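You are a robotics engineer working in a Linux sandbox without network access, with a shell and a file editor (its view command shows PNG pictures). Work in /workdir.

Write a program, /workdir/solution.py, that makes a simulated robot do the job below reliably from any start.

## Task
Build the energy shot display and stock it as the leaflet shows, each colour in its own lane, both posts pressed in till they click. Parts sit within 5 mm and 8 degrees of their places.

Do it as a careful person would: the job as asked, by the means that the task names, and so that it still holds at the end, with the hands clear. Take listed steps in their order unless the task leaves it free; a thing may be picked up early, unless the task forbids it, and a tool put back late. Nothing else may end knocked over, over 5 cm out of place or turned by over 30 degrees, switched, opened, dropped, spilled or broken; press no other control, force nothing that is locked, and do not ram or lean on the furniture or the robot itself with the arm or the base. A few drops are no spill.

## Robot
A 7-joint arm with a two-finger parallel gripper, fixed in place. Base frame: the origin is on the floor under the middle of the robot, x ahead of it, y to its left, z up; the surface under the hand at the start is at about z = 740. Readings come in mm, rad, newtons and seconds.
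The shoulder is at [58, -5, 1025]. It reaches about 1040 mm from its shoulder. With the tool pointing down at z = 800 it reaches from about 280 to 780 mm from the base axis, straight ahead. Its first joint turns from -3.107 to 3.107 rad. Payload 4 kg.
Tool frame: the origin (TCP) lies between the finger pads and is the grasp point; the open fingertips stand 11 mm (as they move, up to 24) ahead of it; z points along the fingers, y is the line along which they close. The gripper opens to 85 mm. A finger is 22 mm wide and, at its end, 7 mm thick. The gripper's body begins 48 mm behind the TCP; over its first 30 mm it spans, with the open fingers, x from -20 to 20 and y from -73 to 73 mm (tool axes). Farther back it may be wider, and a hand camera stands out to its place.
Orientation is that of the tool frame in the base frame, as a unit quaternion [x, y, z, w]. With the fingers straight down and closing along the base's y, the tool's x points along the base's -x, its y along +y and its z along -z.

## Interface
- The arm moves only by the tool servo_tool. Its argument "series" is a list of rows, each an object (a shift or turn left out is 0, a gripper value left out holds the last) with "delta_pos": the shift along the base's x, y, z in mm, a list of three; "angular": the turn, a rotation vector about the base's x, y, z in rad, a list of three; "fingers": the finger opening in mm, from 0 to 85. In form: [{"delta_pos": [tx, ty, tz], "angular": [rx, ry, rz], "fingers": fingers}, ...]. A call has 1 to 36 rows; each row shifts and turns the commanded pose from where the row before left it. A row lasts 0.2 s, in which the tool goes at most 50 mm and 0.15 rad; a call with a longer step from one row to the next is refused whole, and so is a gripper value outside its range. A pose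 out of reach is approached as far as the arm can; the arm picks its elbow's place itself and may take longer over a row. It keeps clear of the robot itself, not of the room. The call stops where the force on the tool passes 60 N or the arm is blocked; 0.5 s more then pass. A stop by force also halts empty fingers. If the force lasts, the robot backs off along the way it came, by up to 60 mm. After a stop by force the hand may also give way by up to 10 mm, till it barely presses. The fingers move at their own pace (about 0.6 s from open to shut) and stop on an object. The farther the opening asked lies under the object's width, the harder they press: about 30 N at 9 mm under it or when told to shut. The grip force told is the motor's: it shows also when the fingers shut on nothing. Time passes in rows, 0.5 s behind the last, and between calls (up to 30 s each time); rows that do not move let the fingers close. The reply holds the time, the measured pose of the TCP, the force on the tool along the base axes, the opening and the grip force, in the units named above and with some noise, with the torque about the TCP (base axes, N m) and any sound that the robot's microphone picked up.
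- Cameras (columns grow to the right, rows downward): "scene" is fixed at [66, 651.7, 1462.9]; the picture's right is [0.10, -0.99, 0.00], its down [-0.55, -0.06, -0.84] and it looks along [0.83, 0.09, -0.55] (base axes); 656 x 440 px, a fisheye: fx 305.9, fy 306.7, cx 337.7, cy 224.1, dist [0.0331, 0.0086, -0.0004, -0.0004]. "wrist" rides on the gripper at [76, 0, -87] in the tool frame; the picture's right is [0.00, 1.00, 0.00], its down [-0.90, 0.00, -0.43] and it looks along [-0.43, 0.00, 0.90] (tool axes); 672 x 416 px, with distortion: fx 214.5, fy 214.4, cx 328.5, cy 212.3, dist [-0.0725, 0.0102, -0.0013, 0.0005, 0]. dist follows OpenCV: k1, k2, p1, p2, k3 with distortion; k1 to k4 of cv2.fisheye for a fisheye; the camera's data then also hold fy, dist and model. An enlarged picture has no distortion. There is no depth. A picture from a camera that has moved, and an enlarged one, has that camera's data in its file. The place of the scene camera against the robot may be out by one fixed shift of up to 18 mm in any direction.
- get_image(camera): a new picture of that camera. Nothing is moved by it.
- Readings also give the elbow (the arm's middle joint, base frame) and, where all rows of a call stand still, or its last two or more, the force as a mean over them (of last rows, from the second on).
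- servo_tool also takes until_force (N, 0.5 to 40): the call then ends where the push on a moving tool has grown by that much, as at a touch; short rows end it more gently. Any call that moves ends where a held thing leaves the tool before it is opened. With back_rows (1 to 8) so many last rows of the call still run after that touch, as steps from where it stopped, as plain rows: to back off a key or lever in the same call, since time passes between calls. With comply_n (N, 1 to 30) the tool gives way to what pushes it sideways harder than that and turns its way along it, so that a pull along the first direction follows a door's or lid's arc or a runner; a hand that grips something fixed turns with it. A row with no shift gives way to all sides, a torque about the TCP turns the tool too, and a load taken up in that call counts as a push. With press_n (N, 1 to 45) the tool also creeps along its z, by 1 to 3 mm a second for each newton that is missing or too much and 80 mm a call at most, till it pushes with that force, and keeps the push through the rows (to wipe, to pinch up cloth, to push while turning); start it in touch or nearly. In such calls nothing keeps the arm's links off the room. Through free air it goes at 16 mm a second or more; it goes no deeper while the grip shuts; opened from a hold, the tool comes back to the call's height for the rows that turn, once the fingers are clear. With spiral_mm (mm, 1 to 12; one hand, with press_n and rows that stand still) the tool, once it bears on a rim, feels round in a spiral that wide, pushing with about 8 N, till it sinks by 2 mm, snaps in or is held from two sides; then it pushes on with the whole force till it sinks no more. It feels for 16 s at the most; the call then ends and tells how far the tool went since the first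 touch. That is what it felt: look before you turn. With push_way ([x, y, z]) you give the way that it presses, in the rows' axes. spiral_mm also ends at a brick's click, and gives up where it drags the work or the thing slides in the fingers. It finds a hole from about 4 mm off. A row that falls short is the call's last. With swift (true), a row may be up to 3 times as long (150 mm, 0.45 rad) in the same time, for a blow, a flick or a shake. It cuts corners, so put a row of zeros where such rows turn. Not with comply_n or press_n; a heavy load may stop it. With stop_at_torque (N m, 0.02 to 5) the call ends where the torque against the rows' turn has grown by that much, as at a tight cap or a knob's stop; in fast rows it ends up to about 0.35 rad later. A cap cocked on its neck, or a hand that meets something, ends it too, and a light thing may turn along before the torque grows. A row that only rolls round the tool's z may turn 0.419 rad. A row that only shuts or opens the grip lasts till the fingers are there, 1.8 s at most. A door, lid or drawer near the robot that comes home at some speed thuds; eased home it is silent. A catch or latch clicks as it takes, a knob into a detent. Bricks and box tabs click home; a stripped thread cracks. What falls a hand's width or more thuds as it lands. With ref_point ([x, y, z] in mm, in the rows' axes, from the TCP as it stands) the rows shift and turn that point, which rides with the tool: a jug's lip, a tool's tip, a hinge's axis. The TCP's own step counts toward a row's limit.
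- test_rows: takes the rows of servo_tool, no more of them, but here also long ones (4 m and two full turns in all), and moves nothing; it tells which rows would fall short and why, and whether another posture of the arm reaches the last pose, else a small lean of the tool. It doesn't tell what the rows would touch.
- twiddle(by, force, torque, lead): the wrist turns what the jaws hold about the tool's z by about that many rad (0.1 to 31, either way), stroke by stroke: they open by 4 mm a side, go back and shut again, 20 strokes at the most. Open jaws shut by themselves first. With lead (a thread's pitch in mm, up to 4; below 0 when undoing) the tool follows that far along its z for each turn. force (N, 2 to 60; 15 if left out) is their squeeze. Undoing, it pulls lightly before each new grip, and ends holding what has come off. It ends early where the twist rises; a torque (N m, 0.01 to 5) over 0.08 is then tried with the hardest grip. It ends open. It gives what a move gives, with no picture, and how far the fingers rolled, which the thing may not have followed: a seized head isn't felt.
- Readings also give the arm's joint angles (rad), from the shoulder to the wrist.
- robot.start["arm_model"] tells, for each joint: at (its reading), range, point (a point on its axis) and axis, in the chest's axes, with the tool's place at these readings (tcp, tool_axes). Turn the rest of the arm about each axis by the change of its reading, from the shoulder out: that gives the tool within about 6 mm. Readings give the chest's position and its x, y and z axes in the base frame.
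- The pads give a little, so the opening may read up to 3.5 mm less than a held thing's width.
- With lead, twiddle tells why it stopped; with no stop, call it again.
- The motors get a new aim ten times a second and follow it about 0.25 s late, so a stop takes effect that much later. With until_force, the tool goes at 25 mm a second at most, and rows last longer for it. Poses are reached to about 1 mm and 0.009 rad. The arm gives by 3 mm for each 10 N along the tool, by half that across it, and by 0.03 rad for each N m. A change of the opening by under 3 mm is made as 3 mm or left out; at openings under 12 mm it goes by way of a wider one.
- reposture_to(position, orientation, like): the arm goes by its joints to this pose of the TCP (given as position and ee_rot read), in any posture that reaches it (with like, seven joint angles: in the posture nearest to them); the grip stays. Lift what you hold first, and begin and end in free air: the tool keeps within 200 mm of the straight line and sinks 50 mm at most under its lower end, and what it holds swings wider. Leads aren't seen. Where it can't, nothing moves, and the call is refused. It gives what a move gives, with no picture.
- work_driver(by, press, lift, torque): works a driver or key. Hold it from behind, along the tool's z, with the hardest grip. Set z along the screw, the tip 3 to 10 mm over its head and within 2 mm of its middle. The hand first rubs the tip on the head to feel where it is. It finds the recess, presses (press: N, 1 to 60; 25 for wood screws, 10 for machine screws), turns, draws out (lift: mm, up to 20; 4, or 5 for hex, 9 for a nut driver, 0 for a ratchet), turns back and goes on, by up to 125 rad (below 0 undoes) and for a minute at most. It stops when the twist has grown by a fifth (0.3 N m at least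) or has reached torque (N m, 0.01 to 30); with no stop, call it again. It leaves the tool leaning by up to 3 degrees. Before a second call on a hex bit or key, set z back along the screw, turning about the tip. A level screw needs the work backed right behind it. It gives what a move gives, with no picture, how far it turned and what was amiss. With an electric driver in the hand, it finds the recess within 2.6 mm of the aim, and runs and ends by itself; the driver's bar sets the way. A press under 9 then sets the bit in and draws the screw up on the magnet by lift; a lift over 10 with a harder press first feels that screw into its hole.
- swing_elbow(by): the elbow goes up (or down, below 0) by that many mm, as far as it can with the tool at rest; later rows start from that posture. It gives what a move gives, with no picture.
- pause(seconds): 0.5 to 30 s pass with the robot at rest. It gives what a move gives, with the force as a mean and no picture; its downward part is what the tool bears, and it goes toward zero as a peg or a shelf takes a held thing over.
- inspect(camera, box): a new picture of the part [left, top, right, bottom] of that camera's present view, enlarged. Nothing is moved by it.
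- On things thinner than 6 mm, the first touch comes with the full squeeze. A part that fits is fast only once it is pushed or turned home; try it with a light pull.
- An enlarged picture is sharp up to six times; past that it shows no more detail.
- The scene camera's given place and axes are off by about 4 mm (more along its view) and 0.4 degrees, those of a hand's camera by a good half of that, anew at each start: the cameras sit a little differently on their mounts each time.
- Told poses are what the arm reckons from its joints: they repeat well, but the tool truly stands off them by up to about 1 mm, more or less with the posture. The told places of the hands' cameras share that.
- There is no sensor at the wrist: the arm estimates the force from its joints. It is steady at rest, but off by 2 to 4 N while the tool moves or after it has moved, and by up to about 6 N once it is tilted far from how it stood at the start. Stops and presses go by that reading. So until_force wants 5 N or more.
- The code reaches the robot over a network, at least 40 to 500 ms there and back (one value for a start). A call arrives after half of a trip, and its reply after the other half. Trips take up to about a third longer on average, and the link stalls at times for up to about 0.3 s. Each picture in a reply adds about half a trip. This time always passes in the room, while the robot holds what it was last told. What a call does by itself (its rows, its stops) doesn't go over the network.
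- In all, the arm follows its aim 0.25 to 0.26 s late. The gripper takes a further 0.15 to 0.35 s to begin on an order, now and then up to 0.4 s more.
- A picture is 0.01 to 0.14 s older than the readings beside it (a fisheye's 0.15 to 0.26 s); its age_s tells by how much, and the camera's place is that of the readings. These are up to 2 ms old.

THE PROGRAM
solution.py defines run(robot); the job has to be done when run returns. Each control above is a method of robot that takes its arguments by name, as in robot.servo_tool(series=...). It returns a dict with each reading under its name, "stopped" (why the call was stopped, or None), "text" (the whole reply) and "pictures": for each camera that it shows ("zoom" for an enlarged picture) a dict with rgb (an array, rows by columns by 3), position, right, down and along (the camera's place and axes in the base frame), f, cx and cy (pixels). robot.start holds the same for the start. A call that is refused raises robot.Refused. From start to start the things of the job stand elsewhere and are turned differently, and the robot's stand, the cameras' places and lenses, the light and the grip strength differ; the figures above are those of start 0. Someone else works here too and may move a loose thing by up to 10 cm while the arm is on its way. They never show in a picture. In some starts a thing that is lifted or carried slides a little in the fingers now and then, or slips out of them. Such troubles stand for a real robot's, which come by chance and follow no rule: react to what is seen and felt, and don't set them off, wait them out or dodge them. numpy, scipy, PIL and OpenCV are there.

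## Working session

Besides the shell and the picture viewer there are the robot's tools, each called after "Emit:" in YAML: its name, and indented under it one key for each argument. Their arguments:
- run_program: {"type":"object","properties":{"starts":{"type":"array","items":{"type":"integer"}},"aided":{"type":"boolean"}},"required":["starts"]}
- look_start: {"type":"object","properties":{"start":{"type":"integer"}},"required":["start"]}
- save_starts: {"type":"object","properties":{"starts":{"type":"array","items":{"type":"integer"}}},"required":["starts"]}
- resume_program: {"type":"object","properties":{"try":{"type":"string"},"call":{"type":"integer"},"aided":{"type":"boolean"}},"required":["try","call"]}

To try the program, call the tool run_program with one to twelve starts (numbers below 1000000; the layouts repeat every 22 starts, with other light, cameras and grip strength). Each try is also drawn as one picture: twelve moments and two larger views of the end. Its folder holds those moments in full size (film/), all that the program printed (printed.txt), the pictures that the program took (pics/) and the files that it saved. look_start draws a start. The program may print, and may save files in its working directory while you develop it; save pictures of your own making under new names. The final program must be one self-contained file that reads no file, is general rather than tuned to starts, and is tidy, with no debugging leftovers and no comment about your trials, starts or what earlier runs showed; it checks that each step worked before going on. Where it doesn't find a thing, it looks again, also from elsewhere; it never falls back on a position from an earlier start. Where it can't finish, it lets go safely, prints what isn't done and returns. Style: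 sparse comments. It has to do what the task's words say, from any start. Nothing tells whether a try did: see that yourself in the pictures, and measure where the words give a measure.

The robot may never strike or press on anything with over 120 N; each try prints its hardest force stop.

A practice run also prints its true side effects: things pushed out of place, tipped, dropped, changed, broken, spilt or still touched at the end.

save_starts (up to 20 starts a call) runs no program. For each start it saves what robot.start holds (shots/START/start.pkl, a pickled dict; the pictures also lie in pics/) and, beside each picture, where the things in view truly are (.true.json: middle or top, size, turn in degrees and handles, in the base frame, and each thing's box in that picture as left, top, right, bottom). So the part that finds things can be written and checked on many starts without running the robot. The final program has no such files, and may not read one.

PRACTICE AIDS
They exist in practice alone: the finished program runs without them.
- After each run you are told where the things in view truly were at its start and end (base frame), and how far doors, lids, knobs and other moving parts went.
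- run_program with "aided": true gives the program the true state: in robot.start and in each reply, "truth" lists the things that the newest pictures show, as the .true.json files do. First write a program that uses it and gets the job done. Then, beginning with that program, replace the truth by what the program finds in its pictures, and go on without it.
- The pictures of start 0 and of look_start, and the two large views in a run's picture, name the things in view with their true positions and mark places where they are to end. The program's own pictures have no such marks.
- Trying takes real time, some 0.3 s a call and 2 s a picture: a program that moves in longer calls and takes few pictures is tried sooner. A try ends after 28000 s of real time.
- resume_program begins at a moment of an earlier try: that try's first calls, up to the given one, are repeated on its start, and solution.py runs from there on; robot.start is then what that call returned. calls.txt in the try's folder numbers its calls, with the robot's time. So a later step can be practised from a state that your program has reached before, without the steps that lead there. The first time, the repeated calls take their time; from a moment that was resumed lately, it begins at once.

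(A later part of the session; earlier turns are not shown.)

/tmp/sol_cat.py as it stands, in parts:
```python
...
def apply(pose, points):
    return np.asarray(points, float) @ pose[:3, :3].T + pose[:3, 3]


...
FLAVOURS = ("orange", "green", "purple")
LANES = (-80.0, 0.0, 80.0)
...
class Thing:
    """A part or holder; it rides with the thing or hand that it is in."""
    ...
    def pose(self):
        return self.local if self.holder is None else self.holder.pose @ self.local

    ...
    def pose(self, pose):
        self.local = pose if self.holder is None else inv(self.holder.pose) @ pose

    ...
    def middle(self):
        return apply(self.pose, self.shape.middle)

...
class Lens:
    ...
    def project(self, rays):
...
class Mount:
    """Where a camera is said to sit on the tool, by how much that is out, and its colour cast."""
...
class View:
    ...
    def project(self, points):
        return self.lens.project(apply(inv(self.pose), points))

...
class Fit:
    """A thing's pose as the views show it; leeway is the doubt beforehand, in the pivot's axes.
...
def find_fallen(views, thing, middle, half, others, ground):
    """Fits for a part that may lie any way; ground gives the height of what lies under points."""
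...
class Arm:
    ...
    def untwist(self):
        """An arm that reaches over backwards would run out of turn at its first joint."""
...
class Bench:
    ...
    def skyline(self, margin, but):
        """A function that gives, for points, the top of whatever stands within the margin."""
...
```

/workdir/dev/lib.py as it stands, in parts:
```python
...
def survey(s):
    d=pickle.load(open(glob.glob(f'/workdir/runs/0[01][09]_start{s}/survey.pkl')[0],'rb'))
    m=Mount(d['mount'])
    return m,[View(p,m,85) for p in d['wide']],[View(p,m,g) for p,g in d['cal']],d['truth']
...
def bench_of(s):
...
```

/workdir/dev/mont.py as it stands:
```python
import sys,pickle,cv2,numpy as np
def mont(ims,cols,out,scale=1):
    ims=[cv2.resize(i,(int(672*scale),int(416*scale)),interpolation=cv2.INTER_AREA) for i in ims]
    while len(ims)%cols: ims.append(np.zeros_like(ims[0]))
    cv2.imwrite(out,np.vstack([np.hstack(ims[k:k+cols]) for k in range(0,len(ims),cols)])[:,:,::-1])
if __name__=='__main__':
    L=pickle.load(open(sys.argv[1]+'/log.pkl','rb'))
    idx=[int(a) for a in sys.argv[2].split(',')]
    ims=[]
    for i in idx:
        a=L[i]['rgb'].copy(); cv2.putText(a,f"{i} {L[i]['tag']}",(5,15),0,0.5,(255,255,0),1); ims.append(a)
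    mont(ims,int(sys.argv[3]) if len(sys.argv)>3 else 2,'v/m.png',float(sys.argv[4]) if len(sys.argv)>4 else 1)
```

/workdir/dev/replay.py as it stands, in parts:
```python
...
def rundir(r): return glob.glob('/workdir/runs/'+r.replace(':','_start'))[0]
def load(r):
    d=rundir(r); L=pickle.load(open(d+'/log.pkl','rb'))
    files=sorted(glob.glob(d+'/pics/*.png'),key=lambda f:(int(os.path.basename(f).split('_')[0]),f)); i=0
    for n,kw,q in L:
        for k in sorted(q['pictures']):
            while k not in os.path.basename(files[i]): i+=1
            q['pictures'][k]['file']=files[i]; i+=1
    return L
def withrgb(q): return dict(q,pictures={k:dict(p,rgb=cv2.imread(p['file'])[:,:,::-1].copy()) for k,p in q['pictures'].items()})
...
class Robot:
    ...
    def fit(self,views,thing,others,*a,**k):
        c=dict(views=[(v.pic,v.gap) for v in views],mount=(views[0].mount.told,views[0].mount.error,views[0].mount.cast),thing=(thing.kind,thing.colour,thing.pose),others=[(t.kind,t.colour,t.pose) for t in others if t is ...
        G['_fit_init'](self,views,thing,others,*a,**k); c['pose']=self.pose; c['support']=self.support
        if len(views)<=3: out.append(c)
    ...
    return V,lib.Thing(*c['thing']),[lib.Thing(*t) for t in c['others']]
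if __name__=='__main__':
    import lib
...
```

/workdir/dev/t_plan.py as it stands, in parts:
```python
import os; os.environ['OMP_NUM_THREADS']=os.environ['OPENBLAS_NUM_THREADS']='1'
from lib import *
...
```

View /workdir/v/m.png

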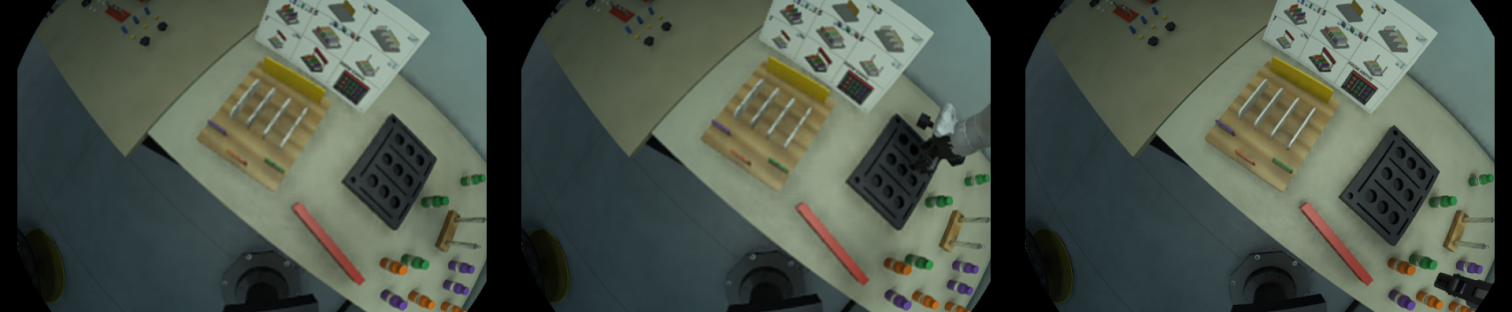

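```bash
cd /workdir/dev
cat > t_fallen.py <<'E'
"""python3 t_fallen.py RUNGLOB [pic] [only=start:idx,...]"""
import os; os.environ['OMP_NUM_THREADS']=os.environ['OPENBLAS_NUM_THREADS']='1'
import replay,multiprocessing as mp
from lib import *
cv2.setNumThreads(1)
def allcases(g):
    out=[]
    for d in sorted(glob.glob('/workdir/runs/'+g+'_start*')):
        r=os.path.basename(d).replace('_start',':')
        if os.path.exists(d+'/fallen.pkl'): out+=[(r,i) for i in range(len(pickle.load(open(d+'/fallen.pkl','rb'))))]
    return out
def case(r,i):
    c=pickle.load(open(replay.rundir(r)+'/fallen.pkl','rb'))[i]; L=replay.load(r)
    m=Mount(c['mount'][0]); m.error,m.cast=c['mount'][1:]
    V=[View(list(replay.withrgb(L[k][2])['pictures'].values())[0],m,g) for k,g in c['calls']]
    class A: load=None; mount=m
    b=Bench(A()); b.things=[Thing(*t) for t in c['others']]; b.foot=b.things[0]; b.table=b.foot.pose[2,3]; b.lanes=dict(zip(FLAVOURS,LANES))
    lay=int(r.split(':')[1])%22
    b.outline=bench_of(lay+22).outline if lay<20 else np.vstack([t.corners for t in b.things])
    th=Thing(*c['thing']); b.things.append(th)
    T={tuple(t['centre']):t for k,g in c['calls'] for t in L[k][2].get('truth',[]) if th.kind in t['name'] and (th.colour not in FLAVOURS or th.colour in t['name'])}
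    T=[t for p,t in T.items() if all(norm(o.middle-p)>6 for o in b.things if o is not th)]
    return c,V,b,th,T
def crop(fit,th,label):
    ims=[]
    for k in range(len(fit.found)):
        v=fit.found[k][0].view; im=cv2.copyMakeBorder(np.uint8(255*(v.rgb/255)**0.7),400,400,400,400,0); S=2
        u,w=np.int32(v.project(apply(fit.pose,th.shape.middle)).clip(0,(671,415))); h=62
        im=cv2.resize(im[400+w-h:400+w+h,400+u-h:400+u+h],None,fx=S,fy=S,interpolation=cv2.INTER_CUBIC)
        for p in v.project(apply(fit.pose,fit.found[k][0].points[::3])): cv2.circle(im,tuple(np.int32((p-(u-h,w-h)+0.5)*S).tolist()),0,(0,255,255),-1)
        ims.append(im)
    im=np.hstack(ims[:3]); cv2.putText(im,label,(3,14),0,0.5,(255,0,0),2); return im
def one(a):
    c,V,b,th,T=case(*a); t=time.time()
    if 'old' in sys.argv: fits=[Fit(V,th,b.things,(0,)*6,(2,),c['found'])]; fits[0].score=0
    else: fits=find_fallen(V,th,c['middle'],150,b.things,b.skyline(0,th))
    f=fits[0]; th.pose=f.pose; t=time.time()-t
    T=sorted(T,key=lambda t:norm(t['centre']-th.middle))
    line='%s#%d %s %.2f/%.2f %s %s'%(*a,th.kind,f.score,f.support,th.middle.round(),th.pose[2,:3])+(' err %s tilt %s'%((th.middle-T[0]['centre']).round(),T[0]['tilt']) if T else '')+' %ds'%t
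    return line.replace('  ',' '),crop(f,th,'%s#%d'%a)
if __name__=='__main__':
    C=allcases(sys.argv[1])
    for a in sys.argv:
        if a.startswith('only='): C=[c for c in C if '%s#%d'%(c[0].split(':')[1],c[1]) in a[5:].split(',') or c[0].split(':')[1] in a[5:].split(',')]
    R=mp.Pool(2).map(one,C,1)
    for l,_ in R: print(l)
    mont([im for _,im in R],2,'/workdir/v/m.png',1)
E
python3 t_fallen.py 015 old only=2
```

```text
015:2#0 panel 0.00/0.75 [465. 361. 799.] [ 0. -0. -1.] err [ 1. 2. -7.] tilt 0 0s
015:2#1 divider 0.00/0.93 [341. 460. 738.] [0. 1. 0.] err [ 0. 2. -1.] tilt 90 0s
015:2#2 divider 0.00/0.33 [534. 444. 762.] [-0.  -0.43 0.9 ] err [125. -85. 19.] tilt 89 0s
015:2#3 divider 0.00/0.52 [303. 198. 750.] [-0.18 -0.16 -0.97] err [-106. -331.  7.] tilt 89 0s
015:2#4 bottle 0.00/0.24 [ 447. -105. 734.] [-0. 1. -0.] 0s
015:2#5 tag 0.00/0.52 [258. 383. 742.] [ 0.12 -0.58 0.81] err [-4. 7. -9.] tilt 115 0s
015:2#6 tag 0.00/0.80 [745. 106. 739.] [ 0. 1. -0.] err [ 1. 1. -0.] tilt 90 0s
015:2#7 tag 0.00/0.90 [197. 468. 758.] [0. 1. 0.] err [ 0. 2. -1.] tilt 90 0s
015:2#8 tag 0.00/0.83 [441. 20. 737.] [0. 1. 0.] err [ 2. 1. -2.] tilt 90 0s
015:2#9 tag 0.00/0.99 [130. 536. 756.] [-0.03 0.99 0.1 ] err [-0. 2. -3.] tilt 90 0s
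015:2#10 post 0.00/0.52 [ 744. -187. 750.] [ 0.  0.99 -0.14] 0s
015:2#11 post 0.00/0.80 [498. 204. 766.] [-0.  1. -0.1] 0s
```

View /workdir/v/m.png

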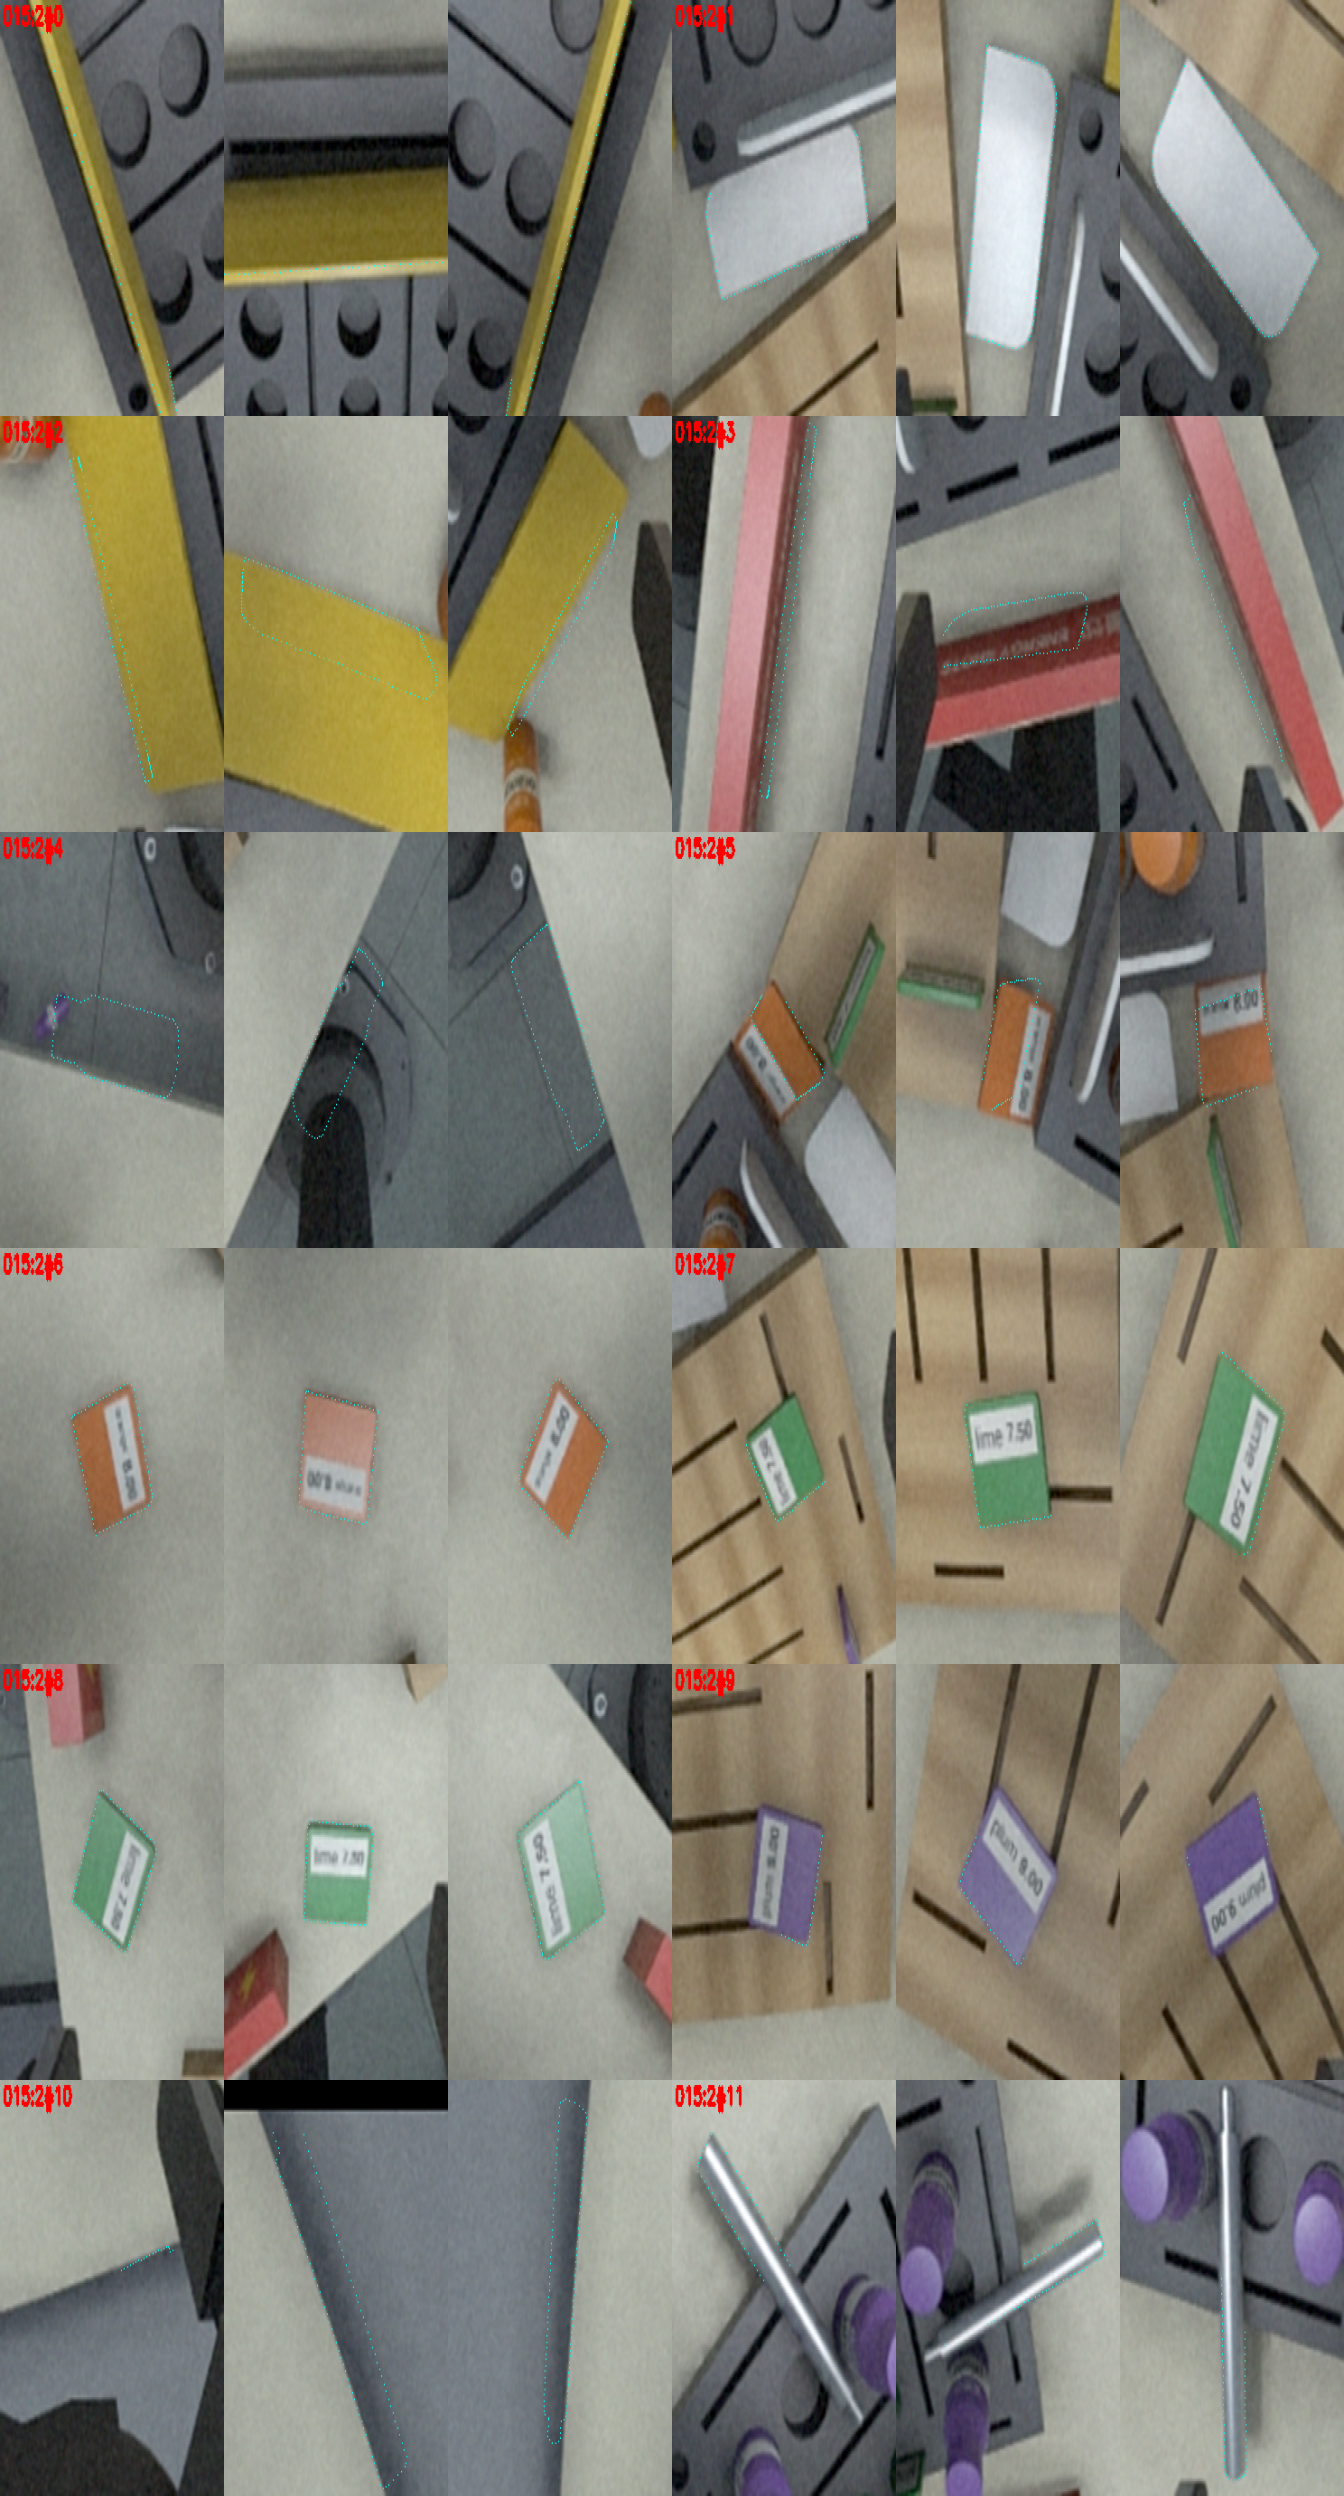

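```bash
cd /workdir && wc -l dev/src/*.py && cat dev/build.sh
```

```text
  325 dev/src/a_geometry.py
  318 dev/src/b_vision.py
   75 dev/src/bb_fallen.py
  196 dev/src/c_arm.py
  195 dev/src/d_bench.py
  117 dev/src/e_plan.py
  281 dev/src/f_job.py
 1507 total
#!/bin/sh
cd /workdir/dev
if [ "$1" = final ]; then cat src/*.py > ../solution.py; else cat src/*.py x_log.py $1 > ../solution.py; fi
python3 -m py_compile ../solution.py && wc -l ../solution.py
```

```bash
cd /workdir && cat dev/src/a_geometry.py
```

```text
"""Builds and stocks the energy shot display in the leaflet's order.

Every part is found with the wrist camera by fitting its known outline to picture edges.
Lengths are in mm, angles in rad, poses are 4x4 matrices. A part's own frame has its
origin in the middle of its underside, x along its length and z up.
"""
from collections import namedtuple
from functools import lru_cache
from itertools import chain, islice, permutations, product

import cv2
import numpy as np
from numpy.linalg import inv, norm
from scipy import ndimage
from scipy.spatial import ConvexHull
from scipy.spatial.transform import Rotation

UP = np.array([0.0, 0.0, 1.0])


# ---------------------------------------------------------------- geometry

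def frame(shift=(0, 0, 0), turn=(0, 0, 0)):
    pose = np.eye(4)
    pose[:3, :3] = Rotation.from_rotvec(np.array(turn, float)).as_matrix()
    pose[:3, 3] = shift
    return pose


def flat(x, y, z=0.0, yaw=0.0):
    return frame((x, y, z), (0, 0, yaw))


def raised(pose, height):
    return flat(0, 0, height) @ pose


def backed_off(tool, distance):
    return tool @ flat(0, 0, -distance)


def turned_about(pose, point, turn):
    return frame(point, turn) @ frame(-np.asarray(point, float)) @ pose


def apply(pose, points):
    return np.asarray(points, float) @ pose[:3, :3].T + pose[:3, 3]


def turn_between(a, b):
    return Rotation.from_matrix(b[:3, :3] @ a[:3, :3].T).as_rotvec()


def heading(vector):
    return np.arctan2(vector[1], vector[0])


def wrap(angle):
    return (angle + np.pi) % (2 * np.pi) - np.pi


def unit(vector):
    return vector / np.maximum(norm(vector, axis=-1, keepdims=True), 1e-9)


def ring(radius, z=0.0, count=48):
    angles = np.arange(count) * 2 * np.pi / count
    return np.c_[radius * np.cos(angles), radius * np.sin(angles), np.full(count, float(z))]


def lattice(middle, half, step, z):
    """Rows (y) by columns (x) of points on a level square."""
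    ticks = np.arange(-half, half + step / 2, step)
    x, y = np.meshgrid(middle[0] + ticks, middle[1] + ticks)
    return np.dstack([x, y, np.full(x.shape, float(z))])


class Box:
    def __init__(self, low, high):
        self.low, self.high = np.minimum(low, high) * 1.0, np.maximum(low, high) * 1.0

    def corners(self):
        return np.array(list(product(*zip(self.low, self.high))))

    def skin(self, step):
        axes = [np.linspace(a, b, int(np.ceil((b - a) / step)) + 1) for a, b in zip(self.low, self.high)]
        points = np.array(list(product(*axes)))
        return points[self.distance(points) > -1e-6]

    def distance(self, points):
        out = np.maximum(self.low - points, points - self.high)
        return norm(np.maximum(out, 0), axis=-1) + np.minimum(out.max(axis=-1), 0)

    def hides(self, eye, points, grow):
        way = points - eye + 1e-9
        a, b = (self.low - grow - eye) / way, (self.high + grow - eye) / way
        enter, leave = np.minimum(a, b).max(axis=1), np.maximum(a, b).min(axis=1)
        return np.maximum(enter, 0) < np.minimum(leave, 1)


class Rod:
    def __init__(self, radius, bottom, top):
        self.radius, self.bottom, self.top = radius, bottom, top

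    def skin(self, step):
        levels = np.linspace(self.bottom, self.top, int(np.ceil((self.top - self.bottom) / step)) + 1)
        return np.vstack([ring(self.radius, z, 10) for z in levels])

    def distance(self, points):
        side = norm(points[:, :2], axis=1) - self.radius
        end = np.maximum(self.bottom - points[:, 2], points[:, 2] - self.top)
        return np.hypot(np.maximum(side, 0), np.maximum(end, 0)) + np.minimum(np.maximum(side, end), 0)

    def hides(self, eye, points, grow):
        way = points - eye + 1e-9
        a, b = (self.bottom - grow - eye[2]) / way[:, 2], (self.top + grow - eye[2]) / way[:, 2]
        enter, leave = np.maximum(np.minimum(a, b), 0), np.minimum(np.maximum(a, b), 1)
        nearest = np.clip(-(way[:, :2] @ eye[:2]) / (way[:, :2] ** 2).sum(axis=1), enter, leave)
        return (enter < leave) & (norm(eye[:2] + way[:, :2] * nearest[:, None], axis=1) < self.radius + grow)


def along_polygon(corners, step):
    """Evenly spread points on a closed polygon, and its direction at each."""
    sides = np.roll(corners, -1, axis=0) - corners
    lengths = norm(sides, axis=1)
    ends = np.cumsum(lengths)
    marks = np.arange(step / 2, ends[-1], step)
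    index = np.searchsorted(ends, marks)
    ways = unit(sides[index])
    return corners[index] + ways * (marks - ends[index] + lengths[index])[:, None], ways


class Shape:
    """Convex pieces give the silhouette, solids the bulk, marks the rims of dark openings."""

    def __init__(self, pieces, solids, marks=(), step=1.5):
        self.pieces, self.solids, self.step = pieces, solids, step
        self.marks = [along_polygon(mark, step) for mark in marks]
        self.corners = np.vstack(pieces)
        self.size = np.ptp(self.corners, axis=0)
        self.middle = UP * self.size[2] / 2
        self.skin = np.vstack([solid.skin(12) for solid in solids])

    def distance(self, points):
        return np.min([solid.distance(points) for solid in self.solids], axis=0)

    def hides(self, eye, points, grow):
        return np.any([solid.hides(eye, points, grow) for solid in self.solids], axis=0)

    def edges(self, eye):
        """Visible edge points, their directions, and whether each belongs to a mark."""
        points, ways = [], []
        for piece in self.pieces:
            along = unit(np.clip(eye, piece.min(axis=0), piece.max(axis=0)) - eye + 1e-6)
            right = unit(np.cross(along, (0.31, 0.95, 0.01)))
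            rays = (piece - eye) @ np.array([right, np.cross(along, right), along]).T
            hull = cv2.convexHull(np.float32(1000 * rays[:, :2] / rays[:, 2:]), returnPoints=False)
            spots, directions = along_polygon(piece[hull.ravel()], self.step)
            clear = ~self.hides(eye, eye + 4 * (spots - eye), -0.3)
            points.append(spots[clear])
            ways.append(directions[clear])
        outer = sum(map(len, points))
        points, ways = points + [m[0] for m in self.marks], ways + [-m[1] for m in self.marks]
        points, ways = np.vstack(points), np.vstack(ways)
        return points, ways, np.arange(len(points)) >= outer


def block(length, width, height, marks=(), step=3.0):
    box = Box((-length / 2, -width / 2, 0), (length / 2, width / 2, height))
    return Shape([box.corners()], [box], marks, step)


def rounded(length, faces, bottom, top, radius):
    half = [(length / 2, bottom)] + [(length / 2 - radius * (1 - np.cos(a)), top - radius * (1 - np.sin(a)))
                                     for a in np.linspace(0, np.pi / 2, 9)]
    return np.array([(side * x, y, z) for x, z in half for side in (-1, 1) for y in faces])


def plate(length, height, radius):
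    solids = [Box((-length / 2, -2.5, 0), (length / 2, 2.5, height - radius)),
              Box((radius - length / 2, -2.5, 0), (length / 2 - radius, 2.5, height))]
    return Shape([rounded(length, (-2.5, 2.5), 0, height, radius)], solids, step=1.0)


def open_pads():
    """The pads of the wide open fingers, in the tool's frame."""
    fingers = [box for side in (-1, 1) for box in (Box((-10, side * 48.4, 7), (10, side * 59, -40)),
                                                   Box((-13, side * 40.5, -22), (13, side * 59, -40)))]
    return Shape([rounded(22, (side * 42.6, side * 49.4), -27, 10.9, 5) for side in (-1, 1)], fingers, step=0.5)


def lathed(profiles, solids):
    return Shape([np.vstack([ring(r, z) for r, z in profile]) for profile in profiles], solids, step=1.0)


def oblong(x, y, length, width, z):
    return np.array([(x + a * length / 2, y + b * width / 2, z) for a, b in ((-1, -1), (1, -1), (1, 1), (-1, 1))])


# ---------------------------------------------------------------- the kit

FOOT_TOP = 28.0
FLAVOURS = ("orange", "green", "purple")
LANES = (-80.0, 0.0, 80.0)
WELL_ROWS = (-4.0, 42.0, -50.0)
DIVIDER_SLOTS = (-120.0, -40.0, 40.0, 120.0)
PANEL_ROW, DIVIDER_ROW, TAG_ROW, POST_ROW = 77.5, -4.0, -90.0, 88.0
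POST_HOLES = (-118.0, 118.0)

SLOT_RIMS = ([oblong(0, PANEL_ROW, 191.4, 6.4, FOOT_TOP)]
             + [oblong(x, DIVIDER_ROW, 6.4, 131.4, FOOT_TOP) for x in DIVIDER_SLOTS]
             + [oblong(x, TAG_ROW, 57.4, 6.4, FOOT_TOP) for x in LANES]
             + [ring(8.7, FOOT_TOP) + (x, POST_ROW, 0) for x in POST_HOLES])
WELL_RIMS = [ring(17.9, FOOT_TOP) + (x, y, 0) for x in LANES for y in WELL_ROWS]

RACK_PARTS = ([("panel", "yellow", flat(0, 125.2, 5))]
              + [("divider", "white", flat(x, 10.2, 5, np.pi / 2)) for x in (75, 25, -25, -75)]
              + [("tag", "green", flat(88, -99.8, 5)), ("tag", "orange", flat(0, -134.8, 5)),
                 ("tag", "purple", flat(-88, -99.8, 5))])
STAND_PARTS = [("post", "grey", flat(x, 0, 5)) for x in (-40, 40)]
RACK_RIMS = [apply(place, oblong(0, 0, {"panel": 192.2, "divider": 132.2, "tag": 58.2}[kind], 6.2, 15))
             for kind, _, place in RACK_PARTS]

# The leaflet's view from above: its rim, its three lanes of bottles and its red bar.
LEAFLET_REST = frame((0, 0, 5), (-0.555, 0, 0))
PLAN_RIM = oblong(136.5, 44.5, 89, 67, -1)[:, [0, 2, 1]]
PLAN_LANES = np.array([[(x + dx, -1, z) for dx in (-3, 0, 3) for z in range(24, 61, 2)] for x in (110, 136, 162)])
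PLAN_BAR = flat(*apply(LEAFLET_REST, (137, -1, 77.5)) - 8 * UP)

SHAPES = {
    "foot": block(272, 210, FOOT_TOP, marks=SLOT_RIMS + WELL_RIMS, step=2.5),
    "rack": block(248, 303.5, 20, marks=RACK_RIMS, step=2.5),
    "stand": block(128, 44, 25),
    "header": block(268, 22, 50, step=1.5),
    "panel": plate(190, 82, 8),
    "divider": plate(130, 56, 16),
    "tag": plate(56, 50, 4),
    "bottle": lathed([[(15.5, 0), (17, 2), (17, 66), (12, 78)], [(13, 79), (13, 94)]],
                     [Rod(17, 2, 66), Rod(14.5, 0, 72), Rod(13, 72, 94)]),
    "post": lathed([[(7, 0), (8, 1), (8, 136)], [(4.5, 136), (4.5, 150), (3, 152)]],
                   [Rod(8, 1, 136), Rod(4.5, 0, 150)]),
    "pads": open_pads(),
    "leaflet": block(424, 2, 302, marks=[PLAN_RIM]),
    "bar": block(90, 2, 8, step=1.5),
}

ROUND = ("bottle", "post")
LONG = ("panel", "divider", "header")
HOLDERS = ("foot", "rack", "stand")


class Thing:
    """A part or holder; it rides with the thing or hand that it is in."""

    def __init__(self, kind, colour, local, holder=None):
        self.kind, self.colour, self.shape = kind, colour, SHAPES[kind]
        self.local, self.holder = local, holder

    def __str__(self):
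        return f"{self.colour} {self.kind}"

    @property
    def pose(self):
        return self.local if self.holder is None else self.holder.pose @ self.local

    @pose.setter
    def pose(self, pose):
        self.local = pose if self.holder is None else inv(self.holder.pose) @ pose

    @property
    def middle(self):
        return apply(self.pose, self.shape.middle)

    @property
    def corners(self):
        return apply(self.pose, self.shape.corners)

    @property
    def skin(self):
        return apply(self.pose, self.shape.skin)

    @property
    def upright(self):
        return self.pose[2, 2] > 0.999

    def hand_to(self, holder):
        pose = self.pose
        self.holder = holder
        self.pose = pose

    def distance(self, points):
        return self.shape.distance(apply(inv(self.pose), points))

    def hides(self, eye, points, grow):
        back = inv(self.pose)
        return self.shape.hides(apply(back, eye), apply(back, points), grow)


# ---------------------------------------------------------------- the hand

def fingertip(gap):
    """How far the fingertips stand ahead of the TCP."""
    return np.interp(gap, (0, 16, 26, 40, 56, 66, 85), (24.2, 24, 23.5, 22, 19.3, 17, 11))


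def hand_boxes(gap):
    tip, half = fingertip(gap), gap / 2
    boxes = [Box((-19, -26, -46), (19, 26, -60)), Box((-19, -42, -60), (19, 42, -92)),
             Box((-14, -68, -60), (14, 68, -90)), Box((-36, -36, -92), (36, 36, -330)),
             Box((-52, -17, -80), (-30, 17, -120)), Box((63, -14, -78), (95, 14, -113)),
             Box((35, -45, -130), (75, 45, -160))]
    for side in (-1, 1):
        boxes += [Box((-11, side * half, tip), (11, side * (half + 7), tip - 38)),
                  Box((-8, side * half, tip - 6), (8, side * (half + 13.5), tip - 42)),
                  Box((-15, side * (half + 2), tip - 41), (15, side * (half + 19), tip - 56)),
                  Box((-14, side * (half + 2), tip - 45), (14, side * (half + 32), tip - 58)),
                  Box((-19, side * 8, tip - 55), (19, side * min(half + 43, 73), -62))]
    return boxes


@lru_cache(maxsize=None)
def hand_skin(*gaps):
    """Points on the hand at these openings, bar the very fingertips, which may touch what lies below."""
    boxes = [Box(box.low, np.minimum(box.high, (99, 99, fingertip(gap) - 5))) for gap in gaps for box in hand_boxes(gap)]
    return np.unique(np.vstack([box.skin(7 if box.high[2] > -46 else 18) for box in boxes]), axis=0)
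```

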